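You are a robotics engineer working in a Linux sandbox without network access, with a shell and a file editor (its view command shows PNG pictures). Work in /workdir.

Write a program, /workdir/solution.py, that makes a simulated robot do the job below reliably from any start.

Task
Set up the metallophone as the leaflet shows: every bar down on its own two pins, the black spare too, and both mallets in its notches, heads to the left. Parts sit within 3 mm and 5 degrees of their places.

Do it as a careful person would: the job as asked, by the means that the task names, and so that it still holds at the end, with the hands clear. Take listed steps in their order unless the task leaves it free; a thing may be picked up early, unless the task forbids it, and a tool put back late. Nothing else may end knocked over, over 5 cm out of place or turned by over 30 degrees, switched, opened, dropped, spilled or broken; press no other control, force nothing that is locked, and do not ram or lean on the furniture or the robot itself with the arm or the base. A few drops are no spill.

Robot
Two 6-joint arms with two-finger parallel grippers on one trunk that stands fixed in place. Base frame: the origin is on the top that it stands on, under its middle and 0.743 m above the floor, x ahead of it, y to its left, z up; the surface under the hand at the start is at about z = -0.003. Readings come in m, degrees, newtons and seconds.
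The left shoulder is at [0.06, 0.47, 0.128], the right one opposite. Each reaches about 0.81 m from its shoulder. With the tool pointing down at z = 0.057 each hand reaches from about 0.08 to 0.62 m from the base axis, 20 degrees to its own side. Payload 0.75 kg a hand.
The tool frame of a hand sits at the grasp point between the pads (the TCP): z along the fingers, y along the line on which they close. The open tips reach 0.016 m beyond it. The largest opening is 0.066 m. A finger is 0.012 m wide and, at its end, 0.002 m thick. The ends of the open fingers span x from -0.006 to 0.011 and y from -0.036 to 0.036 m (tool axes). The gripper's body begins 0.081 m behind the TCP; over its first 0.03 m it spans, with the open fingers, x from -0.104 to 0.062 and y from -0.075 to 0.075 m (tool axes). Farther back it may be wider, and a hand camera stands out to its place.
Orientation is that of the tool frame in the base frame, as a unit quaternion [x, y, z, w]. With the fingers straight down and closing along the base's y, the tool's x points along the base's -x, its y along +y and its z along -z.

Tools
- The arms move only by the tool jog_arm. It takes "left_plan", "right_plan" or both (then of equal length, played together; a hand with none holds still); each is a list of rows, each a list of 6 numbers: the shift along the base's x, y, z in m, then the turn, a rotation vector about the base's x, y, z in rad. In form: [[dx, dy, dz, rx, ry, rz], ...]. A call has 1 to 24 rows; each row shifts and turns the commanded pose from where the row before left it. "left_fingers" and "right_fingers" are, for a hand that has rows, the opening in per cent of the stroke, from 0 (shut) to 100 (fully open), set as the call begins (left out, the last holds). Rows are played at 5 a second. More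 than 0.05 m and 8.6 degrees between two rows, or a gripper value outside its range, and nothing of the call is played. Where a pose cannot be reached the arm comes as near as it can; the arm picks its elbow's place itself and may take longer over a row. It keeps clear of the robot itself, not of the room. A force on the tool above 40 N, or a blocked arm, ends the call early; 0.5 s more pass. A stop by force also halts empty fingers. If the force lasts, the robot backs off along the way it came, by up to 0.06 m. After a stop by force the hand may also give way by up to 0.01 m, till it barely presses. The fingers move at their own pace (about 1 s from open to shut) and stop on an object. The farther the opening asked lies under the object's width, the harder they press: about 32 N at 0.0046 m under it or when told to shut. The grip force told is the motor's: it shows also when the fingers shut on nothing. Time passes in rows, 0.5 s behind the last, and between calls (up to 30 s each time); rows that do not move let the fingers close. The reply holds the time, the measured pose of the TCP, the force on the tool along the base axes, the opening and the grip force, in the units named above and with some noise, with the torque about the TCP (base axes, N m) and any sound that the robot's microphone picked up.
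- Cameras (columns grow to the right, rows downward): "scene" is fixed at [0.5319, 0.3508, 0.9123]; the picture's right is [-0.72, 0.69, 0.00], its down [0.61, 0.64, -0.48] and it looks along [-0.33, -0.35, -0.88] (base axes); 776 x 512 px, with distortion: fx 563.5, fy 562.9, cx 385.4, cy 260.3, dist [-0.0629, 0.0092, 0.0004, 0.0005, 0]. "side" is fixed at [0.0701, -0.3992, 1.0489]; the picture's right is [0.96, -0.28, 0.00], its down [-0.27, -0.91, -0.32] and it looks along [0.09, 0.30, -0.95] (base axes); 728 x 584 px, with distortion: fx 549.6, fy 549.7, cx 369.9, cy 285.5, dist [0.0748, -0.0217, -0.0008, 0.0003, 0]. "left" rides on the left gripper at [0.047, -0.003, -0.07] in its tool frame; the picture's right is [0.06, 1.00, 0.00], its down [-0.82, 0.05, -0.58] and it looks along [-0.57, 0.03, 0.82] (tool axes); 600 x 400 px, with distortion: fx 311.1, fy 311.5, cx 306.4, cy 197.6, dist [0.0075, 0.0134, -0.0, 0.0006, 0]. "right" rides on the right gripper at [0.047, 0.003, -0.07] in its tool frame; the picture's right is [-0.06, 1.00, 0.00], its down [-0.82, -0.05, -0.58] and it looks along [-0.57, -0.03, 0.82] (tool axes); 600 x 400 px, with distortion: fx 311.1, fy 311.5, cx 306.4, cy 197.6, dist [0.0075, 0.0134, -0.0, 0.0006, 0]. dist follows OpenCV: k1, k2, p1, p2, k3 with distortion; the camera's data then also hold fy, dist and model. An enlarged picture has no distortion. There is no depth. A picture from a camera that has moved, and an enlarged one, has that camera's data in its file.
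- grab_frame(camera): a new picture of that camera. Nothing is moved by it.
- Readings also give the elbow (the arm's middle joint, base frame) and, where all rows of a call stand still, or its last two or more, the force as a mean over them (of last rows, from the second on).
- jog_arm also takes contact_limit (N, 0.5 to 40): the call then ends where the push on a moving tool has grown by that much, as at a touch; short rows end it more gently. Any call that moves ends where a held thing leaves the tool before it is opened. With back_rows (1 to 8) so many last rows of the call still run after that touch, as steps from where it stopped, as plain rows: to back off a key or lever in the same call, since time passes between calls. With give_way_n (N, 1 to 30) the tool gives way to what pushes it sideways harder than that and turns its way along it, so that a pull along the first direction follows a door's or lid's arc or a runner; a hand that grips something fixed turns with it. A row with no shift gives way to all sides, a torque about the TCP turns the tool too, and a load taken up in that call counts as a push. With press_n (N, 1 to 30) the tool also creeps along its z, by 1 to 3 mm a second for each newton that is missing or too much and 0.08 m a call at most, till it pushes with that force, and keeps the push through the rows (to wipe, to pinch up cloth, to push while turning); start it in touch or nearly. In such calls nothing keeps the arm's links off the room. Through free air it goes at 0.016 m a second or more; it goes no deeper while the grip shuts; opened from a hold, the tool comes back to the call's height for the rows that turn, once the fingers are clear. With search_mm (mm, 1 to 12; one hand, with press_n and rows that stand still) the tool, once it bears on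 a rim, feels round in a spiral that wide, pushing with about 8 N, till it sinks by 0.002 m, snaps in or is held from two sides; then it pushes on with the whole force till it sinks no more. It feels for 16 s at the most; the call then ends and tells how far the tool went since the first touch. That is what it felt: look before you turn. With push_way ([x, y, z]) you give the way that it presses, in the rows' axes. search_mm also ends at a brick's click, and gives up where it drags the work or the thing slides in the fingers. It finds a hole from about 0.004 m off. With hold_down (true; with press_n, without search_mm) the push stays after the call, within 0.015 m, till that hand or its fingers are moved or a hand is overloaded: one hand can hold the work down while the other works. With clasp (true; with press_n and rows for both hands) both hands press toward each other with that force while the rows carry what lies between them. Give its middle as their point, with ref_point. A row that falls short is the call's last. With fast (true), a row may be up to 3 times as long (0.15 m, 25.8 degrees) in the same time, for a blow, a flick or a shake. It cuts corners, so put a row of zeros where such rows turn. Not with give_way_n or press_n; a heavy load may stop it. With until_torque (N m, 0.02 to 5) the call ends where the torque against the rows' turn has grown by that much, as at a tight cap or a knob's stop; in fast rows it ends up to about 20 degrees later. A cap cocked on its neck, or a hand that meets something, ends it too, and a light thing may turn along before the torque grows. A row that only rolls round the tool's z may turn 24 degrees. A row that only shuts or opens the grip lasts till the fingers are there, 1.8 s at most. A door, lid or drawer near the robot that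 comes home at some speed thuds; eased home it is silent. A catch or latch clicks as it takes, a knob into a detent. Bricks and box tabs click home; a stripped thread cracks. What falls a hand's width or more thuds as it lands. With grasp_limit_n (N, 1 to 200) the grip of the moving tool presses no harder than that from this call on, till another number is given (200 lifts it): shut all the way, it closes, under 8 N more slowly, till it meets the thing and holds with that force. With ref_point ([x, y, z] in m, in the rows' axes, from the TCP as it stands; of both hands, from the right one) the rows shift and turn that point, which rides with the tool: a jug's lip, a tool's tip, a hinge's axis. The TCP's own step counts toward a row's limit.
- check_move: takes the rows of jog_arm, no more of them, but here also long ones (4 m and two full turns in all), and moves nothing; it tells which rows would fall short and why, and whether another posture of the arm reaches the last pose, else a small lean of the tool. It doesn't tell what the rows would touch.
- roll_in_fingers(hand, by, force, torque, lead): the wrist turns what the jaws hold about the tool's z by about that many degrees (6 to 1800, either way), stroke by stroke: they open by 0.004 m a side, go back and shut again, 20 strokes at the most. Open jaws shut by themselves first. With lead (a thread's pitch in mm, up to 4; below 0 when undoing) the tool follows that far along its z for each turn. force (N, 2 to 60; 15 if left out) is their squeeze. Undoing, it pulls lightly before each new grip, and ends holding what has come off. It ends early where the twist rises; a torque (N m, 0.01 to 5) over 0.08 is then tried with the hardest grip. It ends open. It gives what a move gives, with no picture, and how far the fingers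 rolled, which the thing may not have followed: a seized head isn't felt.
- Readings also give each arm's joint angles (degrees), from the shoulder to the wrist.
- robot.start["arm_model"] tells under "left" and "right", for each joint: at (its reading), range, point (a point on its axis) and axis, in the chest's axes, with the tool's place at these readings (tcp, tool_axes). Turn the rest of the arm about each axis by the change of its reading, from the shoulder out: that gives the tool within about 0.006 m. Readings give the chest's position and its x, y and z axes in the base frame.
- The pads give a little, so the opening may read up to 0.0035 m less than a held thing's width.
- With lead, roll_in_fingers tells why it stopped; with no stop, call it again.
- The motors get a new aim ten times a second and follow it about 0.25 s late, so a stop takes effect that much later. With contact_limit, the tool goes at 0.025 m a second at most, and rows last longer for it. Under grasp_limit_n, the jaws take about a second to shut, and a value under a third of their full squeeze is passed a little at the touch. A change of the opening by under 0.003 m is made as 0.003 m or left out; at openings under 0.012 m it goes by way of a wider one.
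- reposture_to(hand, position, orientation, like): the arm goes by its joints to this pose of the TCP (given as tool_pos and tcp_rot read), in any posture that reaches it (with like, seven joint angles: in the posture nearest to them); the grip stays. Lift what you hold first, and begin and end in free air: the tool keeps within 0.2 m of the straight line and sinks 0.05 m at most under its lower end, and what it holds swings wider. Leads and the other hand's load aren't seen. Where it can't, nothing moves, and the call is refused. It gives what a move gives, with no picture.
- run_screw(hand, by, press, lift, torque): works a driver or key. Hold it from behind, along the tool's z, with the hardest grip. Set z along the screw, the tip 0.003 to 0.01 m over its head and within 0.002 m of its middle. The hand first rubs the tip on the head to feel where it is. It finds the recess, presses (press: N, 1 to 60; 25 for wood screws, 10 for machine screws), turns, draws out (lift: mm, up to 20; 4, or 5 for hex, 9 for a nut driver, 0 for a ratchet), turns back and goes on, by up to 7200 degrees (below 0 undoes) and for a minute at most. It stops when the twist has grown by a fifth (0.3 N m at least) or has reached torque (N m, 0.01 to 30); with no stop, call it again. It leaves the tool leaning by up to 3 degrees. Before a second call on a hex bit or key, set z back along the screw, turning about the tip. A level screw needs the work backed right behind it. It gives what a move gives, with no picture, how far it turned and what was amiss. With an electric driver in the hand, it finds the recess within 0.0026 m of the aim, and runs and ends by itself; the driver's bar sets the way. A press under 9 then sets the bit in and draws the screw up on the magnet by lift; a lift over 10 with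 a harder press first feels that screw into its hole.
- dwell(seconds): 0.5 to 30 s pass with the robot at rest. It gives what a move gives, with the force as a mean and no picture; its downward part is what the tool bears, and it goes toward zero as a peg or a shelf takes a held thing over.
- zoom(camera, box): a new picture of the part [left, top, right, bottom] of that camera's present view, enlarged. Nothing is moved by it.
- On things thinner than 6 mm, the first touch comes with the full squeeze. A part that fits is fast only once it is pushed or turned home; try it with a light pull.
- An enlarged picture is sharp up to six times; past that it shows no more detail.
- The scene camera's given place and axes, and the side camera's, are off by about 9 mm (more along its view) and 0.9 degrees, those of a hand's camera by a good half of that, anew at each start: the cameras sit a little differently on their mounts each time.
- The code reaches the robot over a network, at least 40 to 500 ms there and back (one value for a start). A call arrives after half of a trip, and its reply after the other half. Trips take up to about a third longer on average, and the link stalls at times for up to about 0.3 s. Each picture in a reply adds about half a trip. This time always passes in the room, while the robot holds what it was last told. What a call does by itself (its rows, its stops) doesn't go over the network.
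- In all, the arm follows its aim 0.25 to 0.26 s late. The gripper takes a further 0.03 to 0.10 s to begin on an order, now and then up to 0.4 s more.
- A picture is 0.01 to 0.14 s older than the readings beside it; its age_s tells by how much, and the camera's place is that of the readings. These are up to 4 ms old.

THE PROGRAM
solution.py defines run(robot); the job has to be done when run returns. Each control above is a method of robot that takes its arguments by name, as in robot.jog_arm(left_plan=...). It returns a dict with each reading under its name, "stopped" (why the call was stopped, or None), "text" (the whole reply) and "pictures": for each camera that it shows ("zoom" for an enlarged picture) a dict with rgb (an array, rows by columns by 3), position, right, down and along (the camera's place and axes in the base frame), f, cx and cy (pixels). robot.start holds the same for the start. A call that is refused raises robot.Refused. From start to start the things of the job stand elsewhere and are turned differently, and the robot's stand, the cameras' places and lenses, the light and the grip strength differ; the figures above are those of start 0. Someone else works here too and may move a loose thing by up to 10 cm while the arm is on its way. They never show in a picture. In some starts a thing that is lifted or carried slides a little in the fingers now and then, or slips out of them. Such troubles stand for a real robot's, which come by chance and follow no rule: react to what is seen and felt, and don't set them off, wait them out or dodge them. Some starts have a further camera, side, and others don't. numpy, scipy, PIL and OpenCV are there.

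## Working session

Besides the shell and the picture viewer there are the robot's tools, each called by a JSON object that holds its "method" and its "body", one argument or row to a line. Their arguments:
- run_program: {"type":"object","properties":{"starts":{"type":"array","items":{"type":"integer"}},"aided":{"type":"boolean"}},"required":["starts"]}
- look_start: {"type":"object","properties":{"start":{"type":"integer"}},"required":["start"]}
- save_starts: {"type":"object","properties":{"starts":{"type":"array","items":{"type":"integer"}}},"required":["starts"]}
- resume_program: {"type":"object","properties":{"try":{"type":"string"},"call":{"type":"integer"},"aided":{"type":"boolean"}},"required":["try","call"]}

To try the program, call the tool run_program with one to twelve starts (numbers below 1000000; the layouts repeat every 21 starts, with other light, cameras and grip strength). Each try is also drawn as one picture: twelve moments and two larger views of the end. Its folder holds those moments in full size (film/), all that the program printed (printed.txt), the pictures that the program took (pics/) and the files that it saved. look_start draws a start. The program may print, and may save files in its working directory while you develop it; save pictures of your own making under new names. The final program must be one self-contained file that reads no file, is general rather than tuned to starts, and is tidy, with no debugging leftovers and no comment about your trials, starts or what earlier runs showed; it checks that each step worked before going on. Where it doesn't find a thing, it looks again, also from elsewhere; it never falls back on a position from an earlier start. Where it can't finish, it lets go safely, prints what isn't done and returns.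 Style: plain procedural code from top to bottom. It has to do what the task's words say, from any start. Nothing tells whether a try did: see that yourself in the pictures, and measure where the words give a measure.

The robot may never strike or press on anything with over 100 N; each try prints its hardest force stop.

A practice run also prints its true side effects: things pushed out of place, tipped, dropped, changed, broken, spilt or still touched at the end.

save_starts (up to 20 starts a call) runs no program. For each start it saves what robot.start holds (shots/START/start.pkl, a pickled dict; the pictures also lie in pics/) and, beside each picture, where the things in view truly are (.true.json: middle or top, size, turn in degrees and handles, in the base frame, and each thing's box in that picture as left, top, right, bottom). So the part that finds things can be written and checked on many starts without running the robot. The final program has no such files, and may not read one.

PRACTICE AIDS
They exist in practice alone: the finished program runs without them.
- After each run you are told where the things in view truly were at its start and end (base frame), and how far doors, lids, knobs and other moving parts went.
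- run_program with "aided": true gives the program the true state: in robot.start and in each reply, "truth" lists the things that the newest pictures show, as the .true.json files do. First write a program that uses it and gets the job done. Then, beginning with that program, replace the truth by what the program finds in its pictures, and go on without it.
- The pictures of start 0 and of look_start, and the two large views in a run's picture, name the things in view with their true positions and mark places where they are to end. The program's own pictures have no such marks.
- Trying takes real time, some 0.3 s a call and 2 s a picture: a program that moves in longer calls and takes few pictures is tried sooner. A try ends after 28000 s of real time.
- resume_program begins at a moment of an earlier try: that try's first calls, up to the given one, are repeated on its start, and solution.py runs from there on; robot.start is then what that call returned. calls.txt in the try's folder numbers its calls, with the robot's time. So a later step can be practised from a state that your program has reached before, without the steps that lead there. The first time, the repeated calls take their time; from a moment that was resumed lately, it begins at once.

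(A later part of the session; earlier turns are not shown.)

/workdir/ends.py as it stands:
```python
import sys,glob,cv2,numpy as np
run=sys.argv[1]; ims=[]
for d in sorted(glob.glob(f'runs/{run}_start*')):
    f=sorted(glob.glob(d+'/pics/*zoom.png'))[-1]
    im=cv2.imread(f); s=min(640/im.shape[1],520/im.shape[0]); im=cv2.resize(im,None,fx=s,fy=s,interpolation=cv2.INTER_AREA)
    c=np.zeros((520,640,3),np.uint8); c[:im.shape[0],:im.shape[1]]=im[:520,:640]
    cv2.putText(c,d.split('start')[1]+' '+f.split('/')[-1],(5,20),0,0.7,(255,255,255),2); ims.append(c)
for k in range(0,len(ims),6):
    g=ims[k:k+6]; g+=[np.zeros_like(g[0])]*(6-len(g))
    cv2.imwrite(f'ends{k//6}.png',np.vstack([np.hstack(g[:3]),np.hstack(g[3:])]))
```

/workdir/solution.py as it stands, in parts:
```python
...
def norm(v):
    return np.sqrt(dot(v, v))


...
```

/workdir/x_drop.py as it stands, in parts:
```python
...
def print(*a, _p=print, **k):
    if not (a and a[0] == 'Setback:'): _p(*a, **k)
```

{"method": "run_program", "body": {
  "starts": [141,162,147,148,154,155,156,157,159,160,161,163]
}}

```text
start 141: the program ran to its end; ended at 1139 s after 534 calls; force stops 0; side effects: none; picture: runs/052_start141/film.png
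truly, at the start (base frame, m): metallophone frame middle [0.269, -0.062, 0.026], turned 97.0 degrees; long red bar middle [0.398, 0.305, 0.016], turned 10.0 degrees; long orange bar middle [0.399, -0.34, 0.016], turned 10.0 degrees; long yellow bar middle [0.531, 0.328, 0.016], turned 10.0 degrees; long green bar middle [0.576, -0.308, 0.016], turned 10.0 degrees; long teal bar middle [0.31, 0.29, 0.016], turned 10.0 degrees; long blue bar middle [0.487, -0.324, 0.016], turned 10.0 degrees; long purple bar middle [0.576, 0.335, 0.016], turned 10.0 degrees; short red bar middle [0.531, -0.316, 0.016], turned 10.0 degrees; short orange bar middle [0.443, 0.313, 0.016], turned 10.0 degrees; short yellow bar middle [0.354, -0.347, 0.016], turned 10.0 degrees; short green bar middle [0.62, -0.3, 0.016], turned 10.0 degrees; short teal bar middle [0.354, 0.298, 0.016], turned 10.0 degrees; short blue bar middle [0.443, -0.332, 0.016], turned 10.0 degrees; spare black bar middle [0.487, 0.32, 0.016], turned 10.0 degrees; ball mallet middle [0.486, -0.095, 0.019], turned -91.0 degrees
truly, at the end (base frame, m): metallophone frame middle [0.269, -0.063, 0.026], turned 97.0 degrees; long red bar middle [0.261, -0.227, 0.044], turned 97.0 degrees; long orange bar middle [0.258, -0.2, 0.044], turned 96.0 degrees; long yellow bar middle [0.255, -0.174, 0.044], turned 97.0 degrees; long green bar middle [0.251, -0.147, 0.044], turned 97.0 degrees; long teal bar middle [0.248, -0.12, 0.044], turned 97.0 degrees; long blue bar middle [0.246, -0.093, 0.044], turned 97.0 degrees; long purple bar middle [0.243, -0.066, 0.044], turned 97.0 degrees; short red bar middle [0.24, -0.039, 0.044], turned 97.0 degrees; short orange bar middle [0.235, -0.013, 0.044], turned 97.0 degrees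; short yellow bar middle [0.233, 0.015, 0.044], turned 96.0 degrees; short green bar middle [0.229, 0.041, 0.044], turned 97.0 degrees; short teal bar middle [0.226, 0.067, 0.044], turned 97.0 degrees; short blue bar middle [0.224, 0.095, 0.044], turned 96.0 degrees; spare black bar middle [0.152, 0.038, 0.024], turned 6.0 degrees; ball mallet middle [0.372, -0.049, 0.026], turned 96.0 degrees
The metallophone is set up.

start 162: the program ran to its end; ended at 1097 s after 506 calls; force stops 0; side effects: none; picture: runs/052_start162/film.png
truly, at the start (base frame, m): metallophone frame middle [0.269, -0.062, 0.026], turned 97.0 degrees; long red bar middle [0.398, 0.305, 0.016], turned 10.0 degrees; long orange bar middle [0.399, -0.34, 0.016], turned 10.0 degrees; long yellow bar middle [0.531, 0.328, 0.016], turned 10.0 degrees; long green bar middle [0.576, -0.308, 0.016], turned 10.0 degrees; long teal bar middle [0.31, 0.29, 0.016], turned 10.0 degrees; long blue bar middle [0.487, -0.324, 0.016], turned 10.0 degrees; long purple bar middle [0.576, 0.335, 0.016], turned 10.0 degrees; short red bar middle [0.531, -0.316, 0.016], turned 10.0 degrees; short orange bar middle [0.443, 0.313, 0.016], turned 10.0 degrees; short yellow bar middle [0.354, -0.347, 0.016], turned 10.0 degrees; short green bar middle [0.62, -0.3, 0.016], turned 10.0 degrees; short teal bar middle [0.354, 0.298, 0.016], turned 10.0 degrees; short blue bar middle [0.443, -0.332, 0.016], turned 10.0 degrees; spare black bar middle [0.487, 0.32, 0.016], turned 10.0 degrees; ball mallet middle [0.486, -0.095, 0.019], turned -91.0 degrees
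truly, at the end (base frame, m): metallophone frame middle [0.269, -0.062, 0.026], turned 97.0 degrees; long red bar middle [0.261, -0.226, 0.044], turned 97.0 degrees; long orange bar middle [0.258, -0.199, 0.044], turned 96.0 degrees; long yellow bar middle [0.254, -0.173, 0.044], turned 97.0 degrees; long green bar middle [0.252, -0.146, 0.044], turned 97.0 degrees; long teal bar middle [0.248, -0.119, 0.044], turned 97.0 degrees; long blue bar middle [0.245, -0.093, 0.044], turned 97.0 degrees; long purple bar middle [0.242, -0.066, 0.044], turned 97.0 degrees; short red bar middle [0.239, -0.039, 0.044], turned 97.0 degrees; short orange bar middle [0.235, -0.011, 0.044], turned 96.0 degrees; short yellow bar middle [0.232, 0.014, 0.044], turned 97.0 degrees; short green bar middle [0.229, 0.041, 0.044], turned 97.0 degrees; short teal bar middle [0.226, 0.068, 0.044], turned 97.0 degrees; short blue bar middle [0.223, 0.096, 0.044], turned 97.0 degrees; spare black bar middle [0.153, 0.039, 0.024], turned 6.0 degrees; ball mallet middle [0.341, -0.053, 0.026], turned 97.0 degrees
The metallophone is set up.

start 147: the program ran to its end; ended at 1095 s after 513 calls; force stops 0; side effects: none; picture: runs/052_start147/film.png
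truly, at the start (base frame, m): metallophone frame middle [0.287, -0.088, 0.026], turned -96.0 degrees; long red bar middle [0.141, 0.233, 0.015], turned 7.0 degrees; long orange bar middle [0.309, -0.453, 0.015], turned 23.0 degrees; long yellow bar middle [0.275, 0.249, 0.015], turned 7.0 degrees; long green bar middle [0.475, -0.383, 0.015], turned 23.0 degrees; long teal bar middle [0.051, 0.222, 0.015], turned 7.0 degrees; long blue bar middle [0.392, -0.418, 0.015], turned 23.0 degrees; long purple bar middle [0.319, 0.255, 0.015], turned 7.0 degrees; short red bar middle [0.433, -0.401, 0.015], turned 23.0 degrees; short orange bar middle [0.185, 0.238, 0.015], turned 7.0 degrees; short yellow bar middle [0.267, -0.47, 0.015], turned 23.0 degrees; short green bar middle [0.516, -0.366, 0.015], turned 23.0 degrees; short teal bar middle [0.096, 0.228, 0.015], turned 7.0 degrees; short blue bar middle [0.35, -0.435, 0.015], turned 23.0 degrees; spare black bar middle [0.23, 0.244, 0.015], turned 7.0 degrees; ball mallet middle [0.457, -0.088, 0.018], turned -89.0 degrees
truly, at the end (base frame, m): metallophone frame middle [0.287, -0.088, 0.026], turned -96.0 degrees; long red bar middle [0.331, 0.072, 0.043], turned -96.0 degrees; long orange bar middle [0.326, 0.045, 0.043], turned -96.0 degrees; long yellow bar middle [0.325, 0.018, 0.043], turned -96.0 degrees; long green bar middle [0.322, -0.009, 0.043], turned -96.0 degrees; long teal bar middle [0.32, -0.036, 0.043], turned -95.0 degrees; long blue bar middle [0.317, -0.062, 0.043], turned -96.0 degrees; long purple bar middle [0.313, -0.09, 0.043], turned -95.0 degrees; short red bar middle [0.312, -0.117, 0.043], turned -96.0 degrees; short orange bar middle [0.309, -0.143, 0.043], turned -96.0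 degrees; short yellow bar middle [0.307, -0.17, 0.043], turned -96.0 degrees; short green bar middle [0.304, -0.198, 0.043], turned -95.0 degrees; short teal bar middle [0.301, -0.224, 0.043], turned -96.0 degrees; short blue bar middle [0.299, -0.252, 0.043], turned -96.0 degrees; spare black bar middle [0.38, -0.21, 0.023], turned 175.0 degrees; ball mallet middle [0.214, -0.081, 0.025], turned -96.0 degrees
The metallophone is set up.

start 148: the program ran to its end; ended at 1108 s after 509 calls; force stops 0; side effects: none; picture: runs/052_start148/film.png
truly, at the start (base frame, m): metallophone frame middle [0.272, -0.001, 0.021], turned 102.0 degrees; long red bar middle [0.311, 0.363, 0.011], turned 11.0 degrees; long orange bar middle [0.239, -0.378, 0.011], turned 15.0 degrees; long yellow bar middle [0.443, 0.389, 0.011], turned 11.0 degrees; long green bar middle [0.412, -0.331, 0.011], turned 15.0 degrees; long teal bar middle [0.222, 0.345, 0.011], turned 11.0 degrees; long blue bar middle [0.326, -0.355, 0.011], turned 15.0 degrees; long purple bar middle [0.487, 0.397, 0.011], turned 11.0 degrees; short red bar middle [0.369, -0.343, 0.011], turned 15.0 degrees; short orange bar middle [0.355, 0.371, 0.011], turned 11.0 degrees; short yellow bar middle [0.195, -0.39, 0.011], turned 15.0 degrees; short green bar middle [0.456, -0.319, 0.011], turned 15.0 degrees; short teal bar middle [0.266, 0.354, 0.011], turned 11.0 degrees; short blue bar middle [0.291, -0.425, 0.006], turned -157.0 degrees; spare black bar middle [0.399, 0.38, 0.011], turned 11.0 degrees; ball mallet middle [0.44, -0.062, 0.013], turned -81.0 degrees
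truly, at the end (base frame, m): metallophone frame middle [0.272, -0.002, 0.021], turned 102.0 degrees; long red bar middle [0.278, -0.166, 0.039], turned 102.0 degrees; long orange bar middle [0.272, -0.14, 0.039], turned 102.0 degrees; long yellow bar middle [0.268, -0.113, 0.039], turned 102.0 degrees; long green bar middle [0.262, -0.087, 0.039], turned 102.0 degrees; long teal bar middle [0.256, -0.061, 0.039], turned 102.0 degrees; long blue bar middle [0.25, -0.035, 0.039], turned 102.0 degrees; long purple bar middle [0.245, -0.008, 0.039], turned 102.0 degrees; short red bar middle [0.239, 0.018, 0.039], turned 102.0 degrees; short orange bar middle [0.234, 0.045, 0.039], turned 102.0 degrees; short yellow bar middle [0.229, 0.071, 0.039], turned 102.0 degrees; short green bar middle [0.223, 0.098, 0.039], turned 102.0 degrees; short teal bar middle [0.217, 0.125, 0.039], turned 102.0 degrees; short blue bar middle [0.212, 0.151, 0.039], turned 102.0 degrees; spare black bar middle [0.148, 0.086, 0.019], turned 11.0 degrees; ball mallet middle [0.344, 0.014, 0.02], turned 102.0 degrees
The metallophone is set up.

start 154: the program ran to its end; ended at 1188 s after 544 calls; force stops 0; side effects: none; picture: runs/052_start154/film.png
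truly, at the start (base frame, m): metallophone frame middle [0.255, -0.053, 0.019], turned -71.0 degrees; long red bar middle [0.195, 0.283, 0.009], turned 22.0 degrees; long orange bar middle [0.216, -0.366, 0.009], turned -16.0 degrees; long yellow bar middle [0.321, 0.332, 0.009], turned 22.0 degrees; long green bar middle [0.389, -0.417, 0.009], turned -16.0 degrees; long teal bar middle [0.112, 0.25, 0.009], turned 22.0 degrees; long blue bar middle [0.303, -0.391, 0.009], turned -16.0 degrees; long purple bar middle [0.363, 0.349, 0.009], turned 22.0 degrees; short red bar middle [0.346, -0.404, 0.009], turned -16.0 degrees; short orange bar middle [0.237, 0.299, 0.009], turned 22.0 degrees; short yellow bar middle [0.173, -0.353, 0.009], turned -16.0 degrees; short green bar middle [0.432, -0.429, 0.009], turned -16.0 degrees; short teal bar middle [0.154, 0.266, 0.009], turned 22.0 degrees; short blue bar middle [0.26, -0.401, 0.007], turned 151.0 degrees; spare black bar middle [0.279, 0.316, 0.009], turned 22.0 degrees; ball mallet middle [0.46, 0.014, 0.011], turned -90.0 degrees
truly, at the end (base frame, m): metallophone frame middle [0.254, -0.052, 0.019], turned -71.0 degrees; long red bar middle [0.227, 0.11, 0.037], turned -71.0 degrees; long orange bar middle [0.235, 0.085, 0.037], turned -71.0 degrees; long yellow bar middle [0.246, 0.06, 0.037], turned -71.0 degrees; long green bar middle [0.254, 0.034, 0.037], turned -71.0 degrees; long teal bar middle [0.263, 0.009, 0.037], turned -71.0 degrees; long blue bar middle [0.272, -0.017, 0.037], turned -71.0 degrees; long purple bar middle [0.279, -0.043, 0.037], turned -71.0 degrees; short red bar middle [0.289, -0.069, 0.037], turned -71.0 degrees; short orange bar middle [0.298, -0.093, 0.037],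 turned -71.0 degrees; short yellow bar middle [0.306, -0.119, 0.037], turned -71.0 degrees; short green bar middle [0.314, -0.146, 0.037], turned -71.0 degrees; short teal bar middle [0.323, -0.171, 0.037], turned -71.0 degrees; short blue bar middle [0.331, -0.198, 0.037], turned -71.0 degrees; spare black bar middle [0.388, -0.125, 0.017], turned -161.0 degrees; ball mallet middle [0.185, -0.077, 0.018], turned -71.0 degrees
The metallophone is set up.

start 155: the program ran to its end; ended at 1225 s after 545 calls; force stops 0; side effects: none; picture: runs/052_start155/film.png
truly, at the start (base frame, m): metallophone frame middle [0.305, 0.052, 0.028], turned -94.0 degrees; long red bar middle [0.409, 0.377, 0.018], turned -2.0 degrees; long orange bar middle [0.216, -0.339, 0.018], turned 1.0 degrees; long yellow bar middle [0.544, 0.372, 0.018], turned -2.0 degrees; long green bar middle [0.396, -0.336, 0.018], turned 1.0 degrees; long teal bar middle [0.319, 0.381, 0.018], turned -2.0 degrees; long blue bar middle [0.306, -0.337, 0.018], turned 1.0 degrees; long purple bar middle [0.589, 0.37, 0.018], turned -2.0 degrees; short red bar middle [0.351, -0.336, 0.018], turned 1.0 degrees; short orange bar middle [0.454, 0.375, 0.018], turned -2.0 degrees; short yellow bar middle [0.171, -0.339, 0.018], turned 1.0 degrees; short green bar middle [0.441, -0.335, 0.018], turned 1.0 degrees; short teal bar middle [0.364, 0.379, 0.018], turned -2.0 degrees; short blue bar middle [0.273, -0.266, 0.011], turned 162.0 degrees; spare black bar middle [0.499, 0.374, 0.018], turned -2.0 degrees; ball mallet middle [0.46, -0.005, 0.02], turned -91.0 degrees
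truly, at the end (base frame, m): metallophone frame middle [0.305, 0.052, 0.028], turned -94.0 degrees; long red bar middle [0.342, 0.211, 0.046], turned -94.0 degrees; long orange bar middle [0.34, 0.186, 0.046], turned -93.0 degrees; long yellow bar middle [0.338, 0.159, 0.046], turned -94.0 degrees; long green bar middle [0.337, 0.132, 0.046], turned -94.0 degrees; long teal bar middle [0.334, 0.105, 0.046], turned -94.0 degrees; long blue bar middle [0.334, 0.078, 0.046], turned -94.0 degrees; long purple bar middle [0.331, 0.051, 0.046], turned -94.0 degrees; short red bar middle [0.33, 0.024, 0.046], turned -94.0 degrees; short orange bar middle [0.329, -0.003, 0.046], turned -94.0 degrees; short yellow bar middle [0.327, -0.03, 0.046], turned -94.0 degrees; short green bar middle [0.324, -0.057, 0.046], turned -94.0 degrees; short teal bar middle [0.324, -0.084, 0.046], turned -94.0 degrees; short blue bar middle [0.32, -0.111, 0.046], turned -93.0 degrees; spare black bar middle [0.402, -0.066, 0.026], turned 176.0 degrees; ball mallet middle [0.2, 0.059, 0.027], turned -94.0 degrees
The metallophone is set up.

start 156: the program ran to its end; ended at 1026 s after 482 calls; force stops 0; side effects: none; picture: runs/052_start156/film.png
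truly, at the start (base frame, m): metallophone frame middle [0.26, 0.041, 0.024], turned 0.0 degrees; long red bar middle [0.325, 0.344, 0.014], turned 17.0 degrees; long orange bar middle [0.198, -0.215, 0.014], turned -22.0 degrees; long yellow bar middle [0.454, 0.383, 0.014], turned 17.0 degrees; long green bar middle [0.365, -0.283, 0.014], turned -22.0 degrees; long teal bar middle [0.239, 0.317, 0.014], turned 17.0 degrees; long blue bar middle [0.282, -0.249, 0.014], turned -22.0 degrees; long purple bar middle [0.497, 0.397, 0.014], turned 17.0 degrees; short red bar middle [0.324, -0.266, 0.014], turned -22.0 degrees; short orange bar middle [0.368, 0.357, 0.014], turned 17.0 degrees; short yellow bar middle [0.157, -0.199, 0.014], turned -22.0 degrees; short green bar middle [0.407, -0.299, 0.014], turned -22.0 degrees; short teal bar middle [0.282, 0.33, 0.014], turned 17.0 degrees; short blue bar middle [0.228, -0.311, 0.006], turned -15.0 degrees; spare black bar middle [0.411, 0.37, 0.014], turned 17.0 degrees; ball mallet middle [0.494, 0.008, 0.016], turned -97.0 degrees
truly, at the end (base frame, m): metallophone frame middle [0.259, 0.042, 0.024], turned 0.0 degrees; long red bar middle [0.097, 0.069, 0.042], turned -1.0 degrees; long orange bar middle [0.124, 0.069, 0.042], turned 0.0 degrees; long yellow bar middle [0.151, 0.068, 0.042], turned 0.0 degrees; long green bar middle [0.178, 0.069, 0.042], turned 0.0 degrees; long teal bar middle [0.205, 0.068, 0.042], turned 0.0 degrees; long blue bar middle [0.231, 0.068, 0.042], turned 0.0 degrees; long purple bar middle [0.258, 0.068, 0.042], turned 0.0 degrees; short red bar middle [0.285, 0.068, 0.042], turned 0.0 degrees; short orange bar middle [0.312, 0.068, 0.042], turned 0.0 degrees; short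 yellow bar middle [0.339, 0.069, 0.042], turned 0.0 degrees; short green bar middle [0.366, 0.069, 0.042], turned 0.0 degrees; short teal bar middle [0.394, 0.069, 0.042], turned 0.0 degrees; short blue bar middle [0.421, 0.068, 0.042], turned 0.0 degrees; spare black bar middle [0.372, 0.145, 0.022], turned -90.0 degrees; ball mallet middle [0.26, -0.062, 0.023], turned 0.0 degrees
The metallophone is set up.

start 157: the program ran to its end; ended at 1315 s after 540 calls; force stops 0; side effects: none; picture: runs/052_start157/film.png
truly, at the start (base frame, m): metallophone frame middle [0.305, 0.033, 0.025], turned -82.0 degrees; long red bar middle [0.281, 0.359, 0.015], turned 14.0 degrees; long orange bar middle [0.388, -0.321, 0.015], turned 20.0 degrees; long yellow bar middle [0.412, 0.392, 0.015], turned 14.0 degrees; long green bar middle [0.557, -0.259, 0.015], turned 20.0 degrees; long teal bar middle [0.193, 0.338, 0.015], turned 14.0 degrees; long blue bar middle [0.472, -0.29, 0.015], turned 20.0 degrees; long purple bar middle [0.455, 0.403, 0.015], turned 14.0 degrees; short red bar middle [0.514, -0.274, 0.015], turned 20.0 degrees; short orange bar middle [0.324, 0.37, 0.015], turned 14.0 degrees; short yellow bar middle [0.345, -0.336, 0.015], turned 20.0 degrees; short green bar middle [0.599, -0.243, 0.015], turned 20.0 degrees; short teal bar middle [0.237, 0.349, 0.015], turned 14.0 degrees; short blue bar middle [0.43, -0.305, 0.015], turned 20.0 degrees; spare black bar middle [0.368, 0.381, 0.015], turned 14.0 degrees; ball mallet middle [0.463, 0.066, 0.017], turned -79.0 degrees
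truly, at the end (base frame, m): metallophone frame middle [0.305, 0.033, 0.025], turned -82.0 degrees; long red bar middle [0.309, 0.198, 0.043], turned -82.0 degrees; long orange bar middle [0.313, 0.171, 0.043], turned -82.0 degrees; long yellow bar middle [0.318, 0.144, 0.043], turned -82.0 degrees; long green bar middle [0.321, 0.118, 0.043], turned -83.0 degrees; long teal bar middle [0.325, 0.091, 0.043], turned -83.0 degrees; long blue bar middle [0.327, 0.064, 0.043], turned -82.0 degrees; long purple bar middle [0.333, 0.037, 0.043], turned -82.0 degrees; short red bar middle [0.335, 0.011, 0.043], turned -82.0 degrees; short orange bar middle [0.338, -0.016, 0.043], turned -82.0 degrees; short yellow bar middle [0.343, -0.043, 0.043], turned -82.0 degrees; short green bar middle [0.346, -0.07, 0.043], turned -82.0 degrees; short teal bar middle [0.351, -0.096, 0.043], turned -82.0 degrees; short blue bar middle [0.354, -0.123, 0.043], turned -82.0 degrees; spare black bar middle [0.423, -0.064, 0.023], turned -172.0 degrees; ball mallet middle [0.234, 0.023, 0.024], turned -82.0 degrees
The metallophone is set up.

start 159: the program ran to its end; ended at 1419 s after 577 calls; force stops 0; side effects: none; picture: runs/052_start159/film.png
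truly, at the start (base frame, m): metallophone frame middle [0.21, -0.036, 0.028], turned -80.0 degrees; long red bar middle [0.181, 0.29, 0.017], turned 19.0 degrees; long orange bar middle [0.308, -0.353, 0.017], turned -5.0 degrees; long yellow bar middle [0.308, 0.334, 0.017], turned 19.0 degrees; long green bar middle [0.488, -0.369, 0.017], turned -5.0 degrees; long teal bar middle [0.096, 0.261, 0.017], turned 19.0 degrees; long blue bar middle [0.398, -0.361, 0.017], turned -5.0 degrees; long purple bar middle [0.351, 0.349, 0.017], turned 19.0 degrees; short red bar middle [0.443, -0.365, 0.017], turned -5.0 degrees; short orange bar middle [0.223, 0.305, 0.017], turned 19.0 degrees; short yellow bar middle [0.264, -0.349, 0.017], turned -5.0 degrees; short green bar middle [0.532, -0.373, 0.017], turned -5.0 degrees; short teal bar middle [0.138, 0.275, 0.017], turned 19.0 degrees; short blue bar middle [0.353, -0.357, 0.017], turned -5.0 degrees; spare black bar middle [0.266, 0.32, 0.017], turned 19.0 degrees; ball mallet middle [0.369, -0.028, 0.02], turned -80.0 degrees
truly, at the end (base frame, m): metallophone frame middle [0.21, -0.036, 0.028], turned -80.0 degrees; long red bar middle [0.209, 0.129, 0.045], turned -80.0 degrees; long orange bar middle [0.214, 0.103, 0.045], turned -80.0 degrees; long yellow bar middle [0.22, 0.076, 0.045], turned -80.0 degrees; long green bar middle [0.222, 0.049, 0.045], turned -80.0 degrees; long teal bar middle [0.227, 0.023, 0.045], turned -80.0 degrees; long blue bar middle [0.233, -0.004, 0.045], turned -80.0 degrees; long purple bar middle [0.236, -0.031, 0.045], turned -80.0 degrees; short red bar middle [0.241, -0.057, 0.045], turned -80.0 degrees; short orange bar middle [0.245, -0.085, 0.045], turned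 -80.0 degrees; short yellow bar middle [0.251, -0.11, 0.045], turned -80.0 degrees; short green bar middle [0.255, -0.138, 0.045], turned -81.0 degrees; short teal bar middle [0.26, -0.165, 0.045], turned -82.0 degrees; short blue bar middle [0.265, -0.192, 0.045], turned -81.0 degrees; spare black bar middle [0.33, -0.128, 0.025], turned -170.0 degrees; ball mallet middle [0.139, -0.05, 0.027], turned -80.0 degrees
Setback: the right arm was stopped: stopped in row 6 (right hand): the held thing left the tool; the commanded pose is now the measured one
Setback: the short red bar is not where it was seen
Setback: the left arm was stopped: stopped in row 7 (left hand): the held thing left the tool; the commanded pose is now the measured one
Setback: the right arm was stopped: stopped in row 16 (right hand): the held thing left the tool; the commanded pose is now the measured one
The metallophone is set up.

start 160: the program ran to its end; ended at 1197 s after 561 calls; force stops 0; side effects: none; picture: runs/052_start160/film.png
truly, at the start (base frame, m): metallophone frame middle [0.279, -0.034, 0.022], turned -75.0 degrees; long red bar middle [0.19, 0.283, 0.012], turned 12.0 degrees; long orange bar middle [0.338, -0.372, 0.012], turned 25.0 degrees; long yellow bar middle [0.322, 0.31, 0.012], turned 12.0 degrees; long green bar middle [0.501, -0.296, 0.012], turned 25.0 degrees; long teal bar middle [0.102, 0.265, 0.012], turned 12.0 degrees; long blue bar middle [0.419, -0.334, 0.012], turned 25.0 degrees; long purple bar middle [0.366, 0.319, 0.012], turned 12.0 degrees; short red bar middle [0.46, -0.315, 0.012], turned 25.0 degrees; short orange bar middle [0.234, 0.292, 0.012], turned 12.0 degrees; short yellow bar middle [0.297, -0.391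, 0.012], turned 25.0 degrees; short green bar middle [0.541, -0.276, 0.012], turned 25.0 degrees; short teal bar middle [0.146, 0.274, 0.012], turned 12.0 degrees; short blue bar middle [0.424, -0.43, -0.001], turned -135.0 degrees; spare black bar middle [0.278, 0.301, 0.012], turned 12.0 degrees; ball mallet middle [0.44, -0.021, 0.014], turned -78.0 degrees
truly, at the end (base frame, m): metallophone frame middle [0.279, -0.034, 0.022], turned -75.0 degrees; long red bar middle [0.262, 0.13, 0.04], turned -75.0 degrees; long orange bar middle [0.269, 0.104, 0.04], turned -75.0 degrees; long yellow bar middle [0.276, 0.078, 0.04], turned -75.0 degrees; long green bar middle [0.283, 0.052, 0.04], turned -75.0 degrees; long teal bar middle [0.291, 0.026, 0.04], turned -75.0 degrees; long blue bar middle [0.297, 0.0, 0.04], turned -75.0 degrees; long purple bar middle [0.304, -0.026, 0.04], turned -75.0 degrees; short red bar middle [0.311, -0.053, 0.04], turned -75.0 degrees; short orange bar middle [0.318, -0.078, 0.04], turned -75.0 degrees; short yellow bar middle [0.326, -0.104, 0.04], turned -75.0 degrees; short green bar middle [0.331, -0.131, 0.04], turned -75.0 degrees; short teal bar middle [0.34, -0.156, 0.04], turned -75.0 degrees; short blue bar middle [0.346, -0.183, 0.04], turned -75.0 degrees; spare black bar middle [0.407, -0.115, 0.02], turned -165.0 degrees; ball mallet middle [0.209, -0.053, 0.021], turned -75.0 degrees
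The metallophone is set up.

start 161: the program ran to its end; ended at 1176 s after 533 calls; force stops 0; side effects: none; picture: runs/052_start161/film.png
truly, at the start (base frame, m): metallophone frame middle [0.256, -0.08, 0.019], turned -73.0 degrees; long red bar middle [0.275, 0.254, 0.009], turned 22.0 degrees; long orange bar middle [0.345, -0.387, 0.009], turned 10.0 degrees; long yellow bar middle [0.401, 0.304, 0.009], turned 22.0 degrees; long green bar middle [0.523, -0.355, 0.009], turned 10.0 degrees; long teal bar middle [0.192, 0.22, 0.009], turned 22.0 degrees; long blue bar middle [0.434, -0.371, 0.009], turned 10.0 degrees; long purple bar middle [0.442, 0.32, 0.009], turned 22.0 degrees; short red bar middle [0.478, -0.363, 0.009], turned 10.0 degrees; short orange bar middle [0.317, 0.27, 0.009], turned 22.0 degrees; short yellow bar middle [0.301, -0.394, 0.009], turned 10.0 degrees; short green bar middle [0.567, -0.348, 0.009], turned 10.0 degrees; short teal bar middle [0.233, 0.237, 0.009], turned 22.0 degrees; short blue bar middle [0.39, -0.379, 0.009], turned 10.0 degrees; spare black bar middle [0.359, 0.287, 0.009], turned 22.0 degrees; ball mallet middle [0.471, -0.103, 0.011], turned -77.0 degrees
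truly, at the end (base frame, m): metallophone frame middle [0.256, -0.08, 0.019], turned -73.0 degrees; long red bar middle [0.236, 0.085, 0.037], turned -73.0 degrees; long orange bar middle [0.243, 0.058, 0.037], turned -73.0 degrees; long yellow bar middle [0.25, 0.032, 0.037], turned -73.0 degrees; long green bar middle [0.258, 0.007, 0.037], turned -73.0 degrees; long teal bar middle [0.266, -0.019, 0.037], turned -73.0 degrees; long blue bar middle [0.275, -0.045, 0.037], turned -73.0 degrees; long purple bar middle [0.283, -0.071, 0.037], turned -73.0 degrees; short red bar middle [0.29, -0.097, 0.037], turned -73.0 degrees; short orange bar middle [0.297, -0.123, 0.037], turned -73.0 degrees; short yellow bar middle [0.305, -0.148, 0.037], turned -73.0 degrees; short green bar middle [0.312, -0.175, 0.037], turned -73.0 degrees; short teal bar middle [0.321, -0.201, 0.037], turned -73.0 degrees; short blue bar middle [0.33, -0.227, 0.037], turned -73.0 degrees; spare black bar middle [0.388, -0.158, 0.017], turned -163.0 degrees; ball mallet middle [0.157, -0.111, 0.018], turned -73.0 degrees
Setback: the left arm was stopped: stopped in row 9 (left hand): the held thing left the tool; the commanded pose is now the measured one
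The metallophone is set up.

start 163: the program ran to its end; ended at 1179 s after 499 calls; force stops 0; side effects: none; picture: runs/052_start163/film.png
truly, at the start (base frame, m): metallophone frame middle [0.229, 0.093, 0.024], turned -86.0 degrees; long red bar middle [0.283, 0.468, 0.013], turned 4.0 degrees; long orange bar middle [0.177, -0.264, 0.013], turned 6.0 degrees; long yellow bar middle [0.418, 0.478, 0.013], turned 4.0 degrees; long green bar middle [0.356, -0.245, 0.013], turned 6.0 degrees; long teal bar middle [0.194, 0.461, 0.013], turned 4.0 degrees; long blue bar middle [0.267, -0.254, 0.013], turned 6.0 degrees; long purple bar middle [0.463, 0.482, 0.013], turned 4.0 degrees; short red bar middle [0.311, -0.25, 0.013], turned 6.0 degrees; short orange bar middle [0.328, 0.471, 0.013], turned 4.0 degrees; short yellow bar middle [0.132, -0.269, 0.013], turned 6.0 degrees; short green bar middle [0.401, -0.24, 0.013], turned 6.0 degrees; short teal bar middle [0.238, 0.464, 0.013], turned 4.0 degrees; short blue bar middle [0.222, -0.259, 0.013], turned 6.0 degrees; spare black bar middle [0.373, 0.475, 0.013], turned 4.0 degrees; ball mallet middle [0.412, 0.142, 0.016], turned -78.0 degrees
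truly, at the end (base frame, m): metallophone frame middle [0.229, 0.093, 0.024], turned -86.0 degrees; long red bar middle [0.244, 0.258, 0.041], turned -86.0 degrees; long orange bar middle [0.246, 0.231, 0.041], turned -86.0 degrees; long yellow bar middle [0.247, 0.204, 0.041], turned -86.0 degrees; long green bar middle [0.25, 0.176, 0.041], turned -87.0 degrees; long teal bar middle [0.251, 0.149, 0.041], turned -86.0 degrees; long blue bar middle [0.254, 0.123, 0.041], turned -86.0 degrees; long purple bar middle [0.256, 0.096, 0.041], turned -86.0 degrees; short red bar middle [0.258, 0.07, 0.041], turned -86.0 degrees; short orange bar middle [0.26, 0.043, 0.041], turned -86.0 degrees; short yellow bar middle [0.262, 0.016, 0.041], turned -86.0 degrees; short green bar middle [0.263, -0.011, 0.041], turned -86.0 degrees; short teal bar middle [0.266, -0.038, 0.041], turned -85.0 degrees; short blue bar middle [0.267, -0.066, 0.041], turned -86.0 degrees; spare black bar middle [0.34, -0.011, 0.021], turned -176.0 degrees; ball mallet middle [0.157, 0.086, 0.023], turned -86.0 degrees
The metallophone is set up.
```

```bash
cd /workdir && python3 ends.py 052 && python3 - <<'E'
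import numpy as np
R={141:((.269,-.063,97),[(.261,-.227),(.258,-.2),(.255,-.174),(.251,-.147),(.248,-.12),(.246,-.093),(.243,-.066),(.24,-.039),(.235,-.013),(.233,.015),(.229,.041),(.226,.067),(.224,.095),(.152,.038),(.372,-.049)]),
162:((.269,-.062,97),[(.261,-.226),(.258,-.199),(.254,-.173),(.252,-.146),(.248,-.119),(.245,-.093),(.242,-.066),(.239,-.039),(.235,-.011),(.232,.014),(.229,.041),(.226,.068),(.223,.096),(.153,.039),(.341,-.053)]),
147:((.287,-.088,-96),[(.331,.072),(.326,.045),(.325,.018),(.322,-.009),(.32,-.036),(.317,-.062),(.313,-.09),(.312,-.117),(.309,-.143),(.307,-.17),(.304,-.198),(.301,-.224),(.299,-.252),(.38,-.21),(.214,-.081)]),
148:((.272,-.002,102),[(.278,-.166),(.272,-.14),(.268,-.113),(.262,-.087),(.256,-.061),(.25,-.035),(.245,-.008),(.239,.018),(.234,.045),(.229,.071),(.223,.098),(.217,.125),(.212,.151),(.148,.086),(.344,.014)]),
154:((.254,-.052,-71),[(.227,.11),(.235,.085),(.246,.06),(.254,.034),(.263,.009),(.272,-.017),(.279,-.043),(.289,-.069),(.298,-.093),(.306,-.119),(.314,-.146),(.323,-.171),(.331,-.198),(.388,-.125),(.185,-.077)]),
155:((.305,.052,-94),[(.342,.211),(.34,.186),(.338,.159),(.337,.132),(.334,.105),(.334,.078),(.331,.051),(.33,.024),(.329,-.003),(.327,-.03),(.324,-.057),(.324,-.084),(.32,-.111),(.402,-.066),(.2,.059)]),
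156:((.259,.042,0),[(.097,.069),(.124,.069),(.151,.068),(.178,.069),(.205,.068),(.231,.068),(.258,.068),(.285,.068),(.312,.068),(.339,.069),(.366,.069),(.394,.069),(.421,.068),(.372,.145),(.26,-.062)]),
157:((.305,.033,-82),[(.309,.198),(.313,.171),(.318,.144),(.321,.118),(.325,.091),(.327,.064),(.333,.037),(.335,.011),(.338,-.016),(.343,-.043),(.346,-.07),(.351,-.096),(.354,-.123),(.423,-.064),(.234,.023)]),
159:((.21,-.036,-80),[(.209,.129),(.214,.103),(.22,.076),(.222,.049),(.227,.023),(.233,-.004),(.236,-.031),(.241,-.057),(.245,-.085),(.251,-.11),(.255,-.138),(.26,-.165),(.265,-.192),(.33,-.128),(.139,-.05)]),
160:((.279,-.034,-75),[(.262,.13),(.269,.104),(.276,.078),(.283,.052),(.291,.026),(.297,0),(.304,-.026),(.311,-.053),(.318,-.078),(.326,-.104),(.331,-.131),(.34,-.156),(.346,-.183),(.407,-.115),(.209,-.053)]),
161:((.256,-.08,-73),[(.236,.085),(.243,.058),(.25,.032),(.258,.007),(.266,-.019),(.275,-.045),(.283,-.071),(.29,-.097),(.297,-.123),(.305,-.148),(.312,-.175),(.321,-.201),(.33,-.227),(.388,-.158),(.157,-.111)]),
163:((.229,.093,-86),[(.244,.258),(.246,.231),(.247,.204),(.25,.176),(.251,.149),(.254,.123),(.256,.096),(.258,.07),(.26,.043),(.262,.016),(.263,-.011),(.266,-.038),(.267,-.066),(.34,-.011),(.157,.086)])}
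for s,((x,y,a),P) in R.items():
    a=np.radians(a); M=np.array([[np.cos(a),np.sin(a)],[-np.sin(a),np.cos(a)]])
    L=(np.array(P)-(x,y))@M.T*1000
    G=[((k-6)*27,27) for k in range(13)]+[(112,104),(1,-73 if L[-1,1]>-88 else -104)]
    e=np.linalg.norm(L-G,axis=1); print(s,'bars max %.1f'%e[:-1].max(),'mallet',np.round(L[-1]-G[-1],1))
E
grep -n -E "open\(|imwrite|pickle|truth|np\.save|np\.load" solution.py; cmp solution.py old/final_052.py && echo final
```

```text
141 bars max 2.5 mallet [0.3 0.1]
162 bars max 2.7 mallet [-0.8  0.4]
147 bars max 2.5 mallet [-0.3 -0.3]
148 bars max 1.7 mallet [-0.3 -0.8]
154 bars max 2.1 mallet [ 0.2 -0.4]
155 bars max 2.0 mallet [-0.7 -1.2]
156 bars max 1.4 mallet [ 0. -0.]
157 bars max 1.4 mallet [-1.   1.3]
159 bars max 2.4 mallet [0.5 0.6]
160 bars max 2.1 mallet [-0.8  0.5]
161 bars max 2.7 mallet [-0.3  0.3]
163 bars max 2.1 mallet [1.  0.7]
final
```

View /workdir/ends0.png

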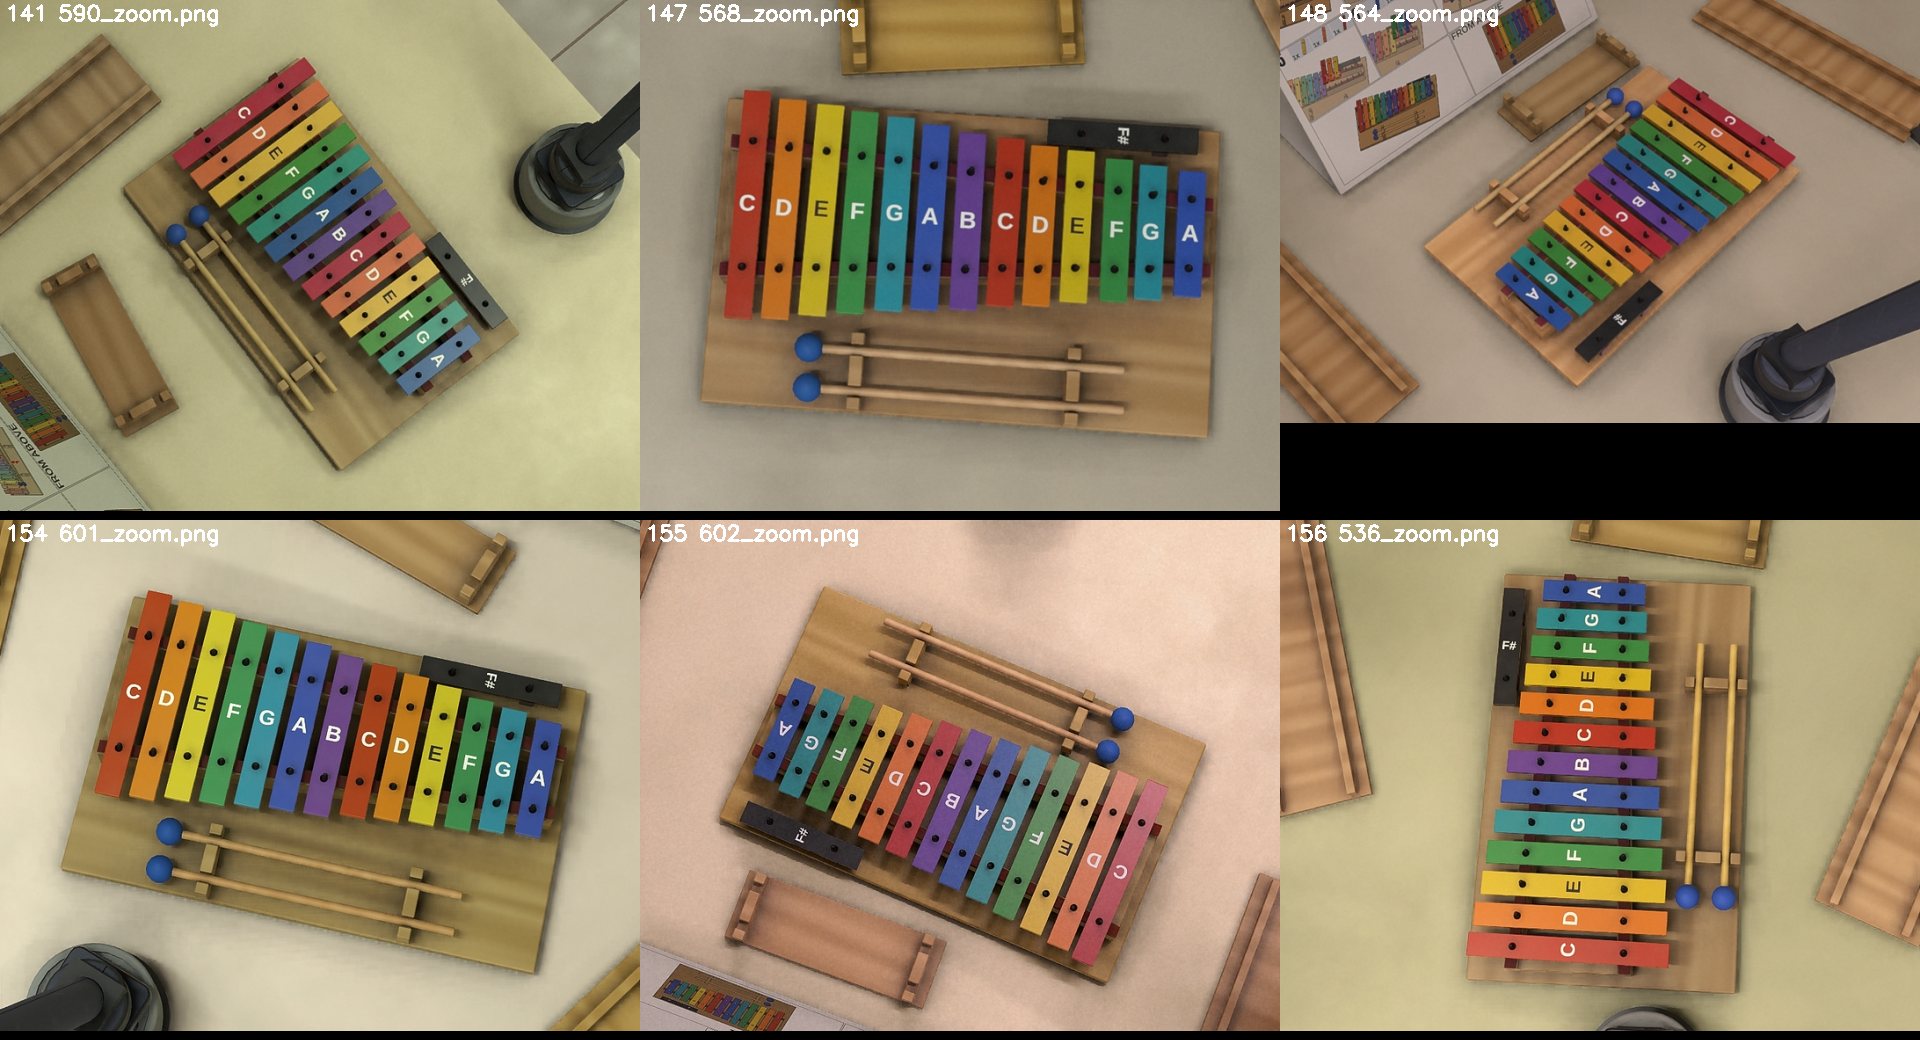

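View /workdir/ends1.png

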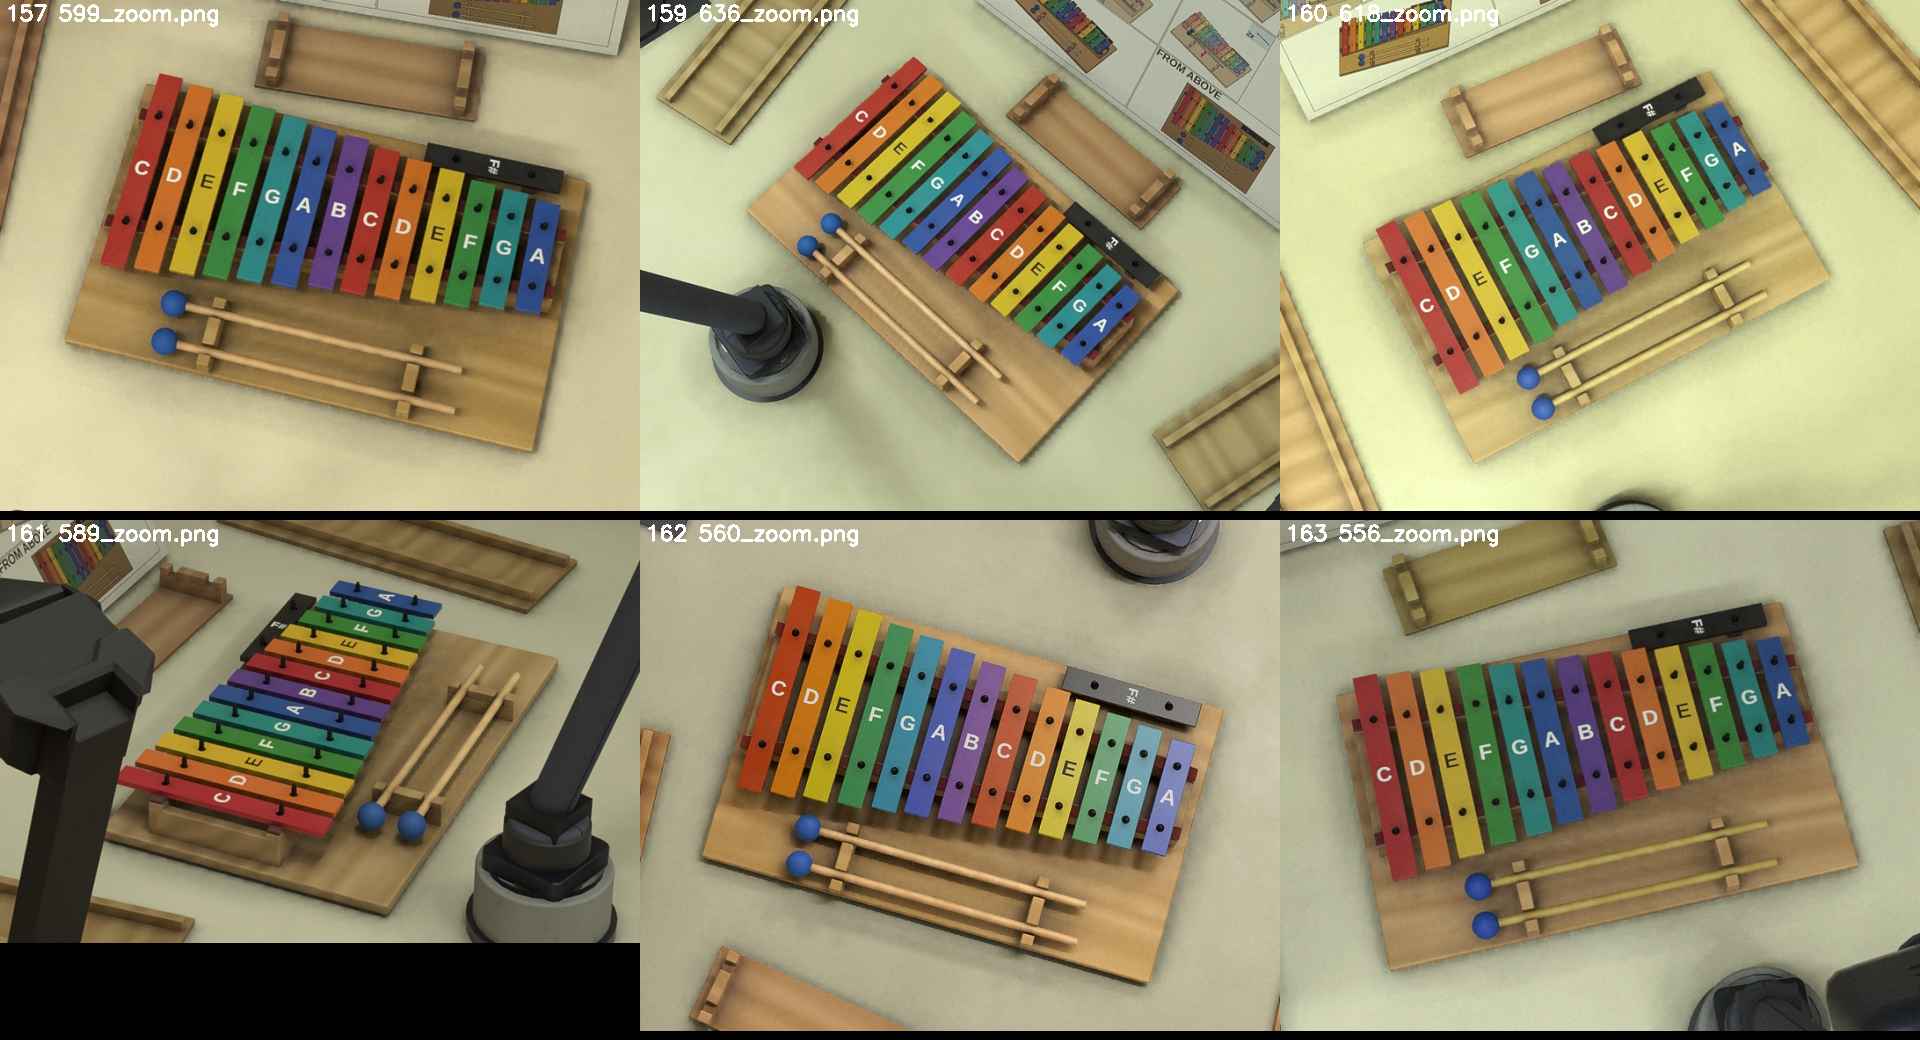

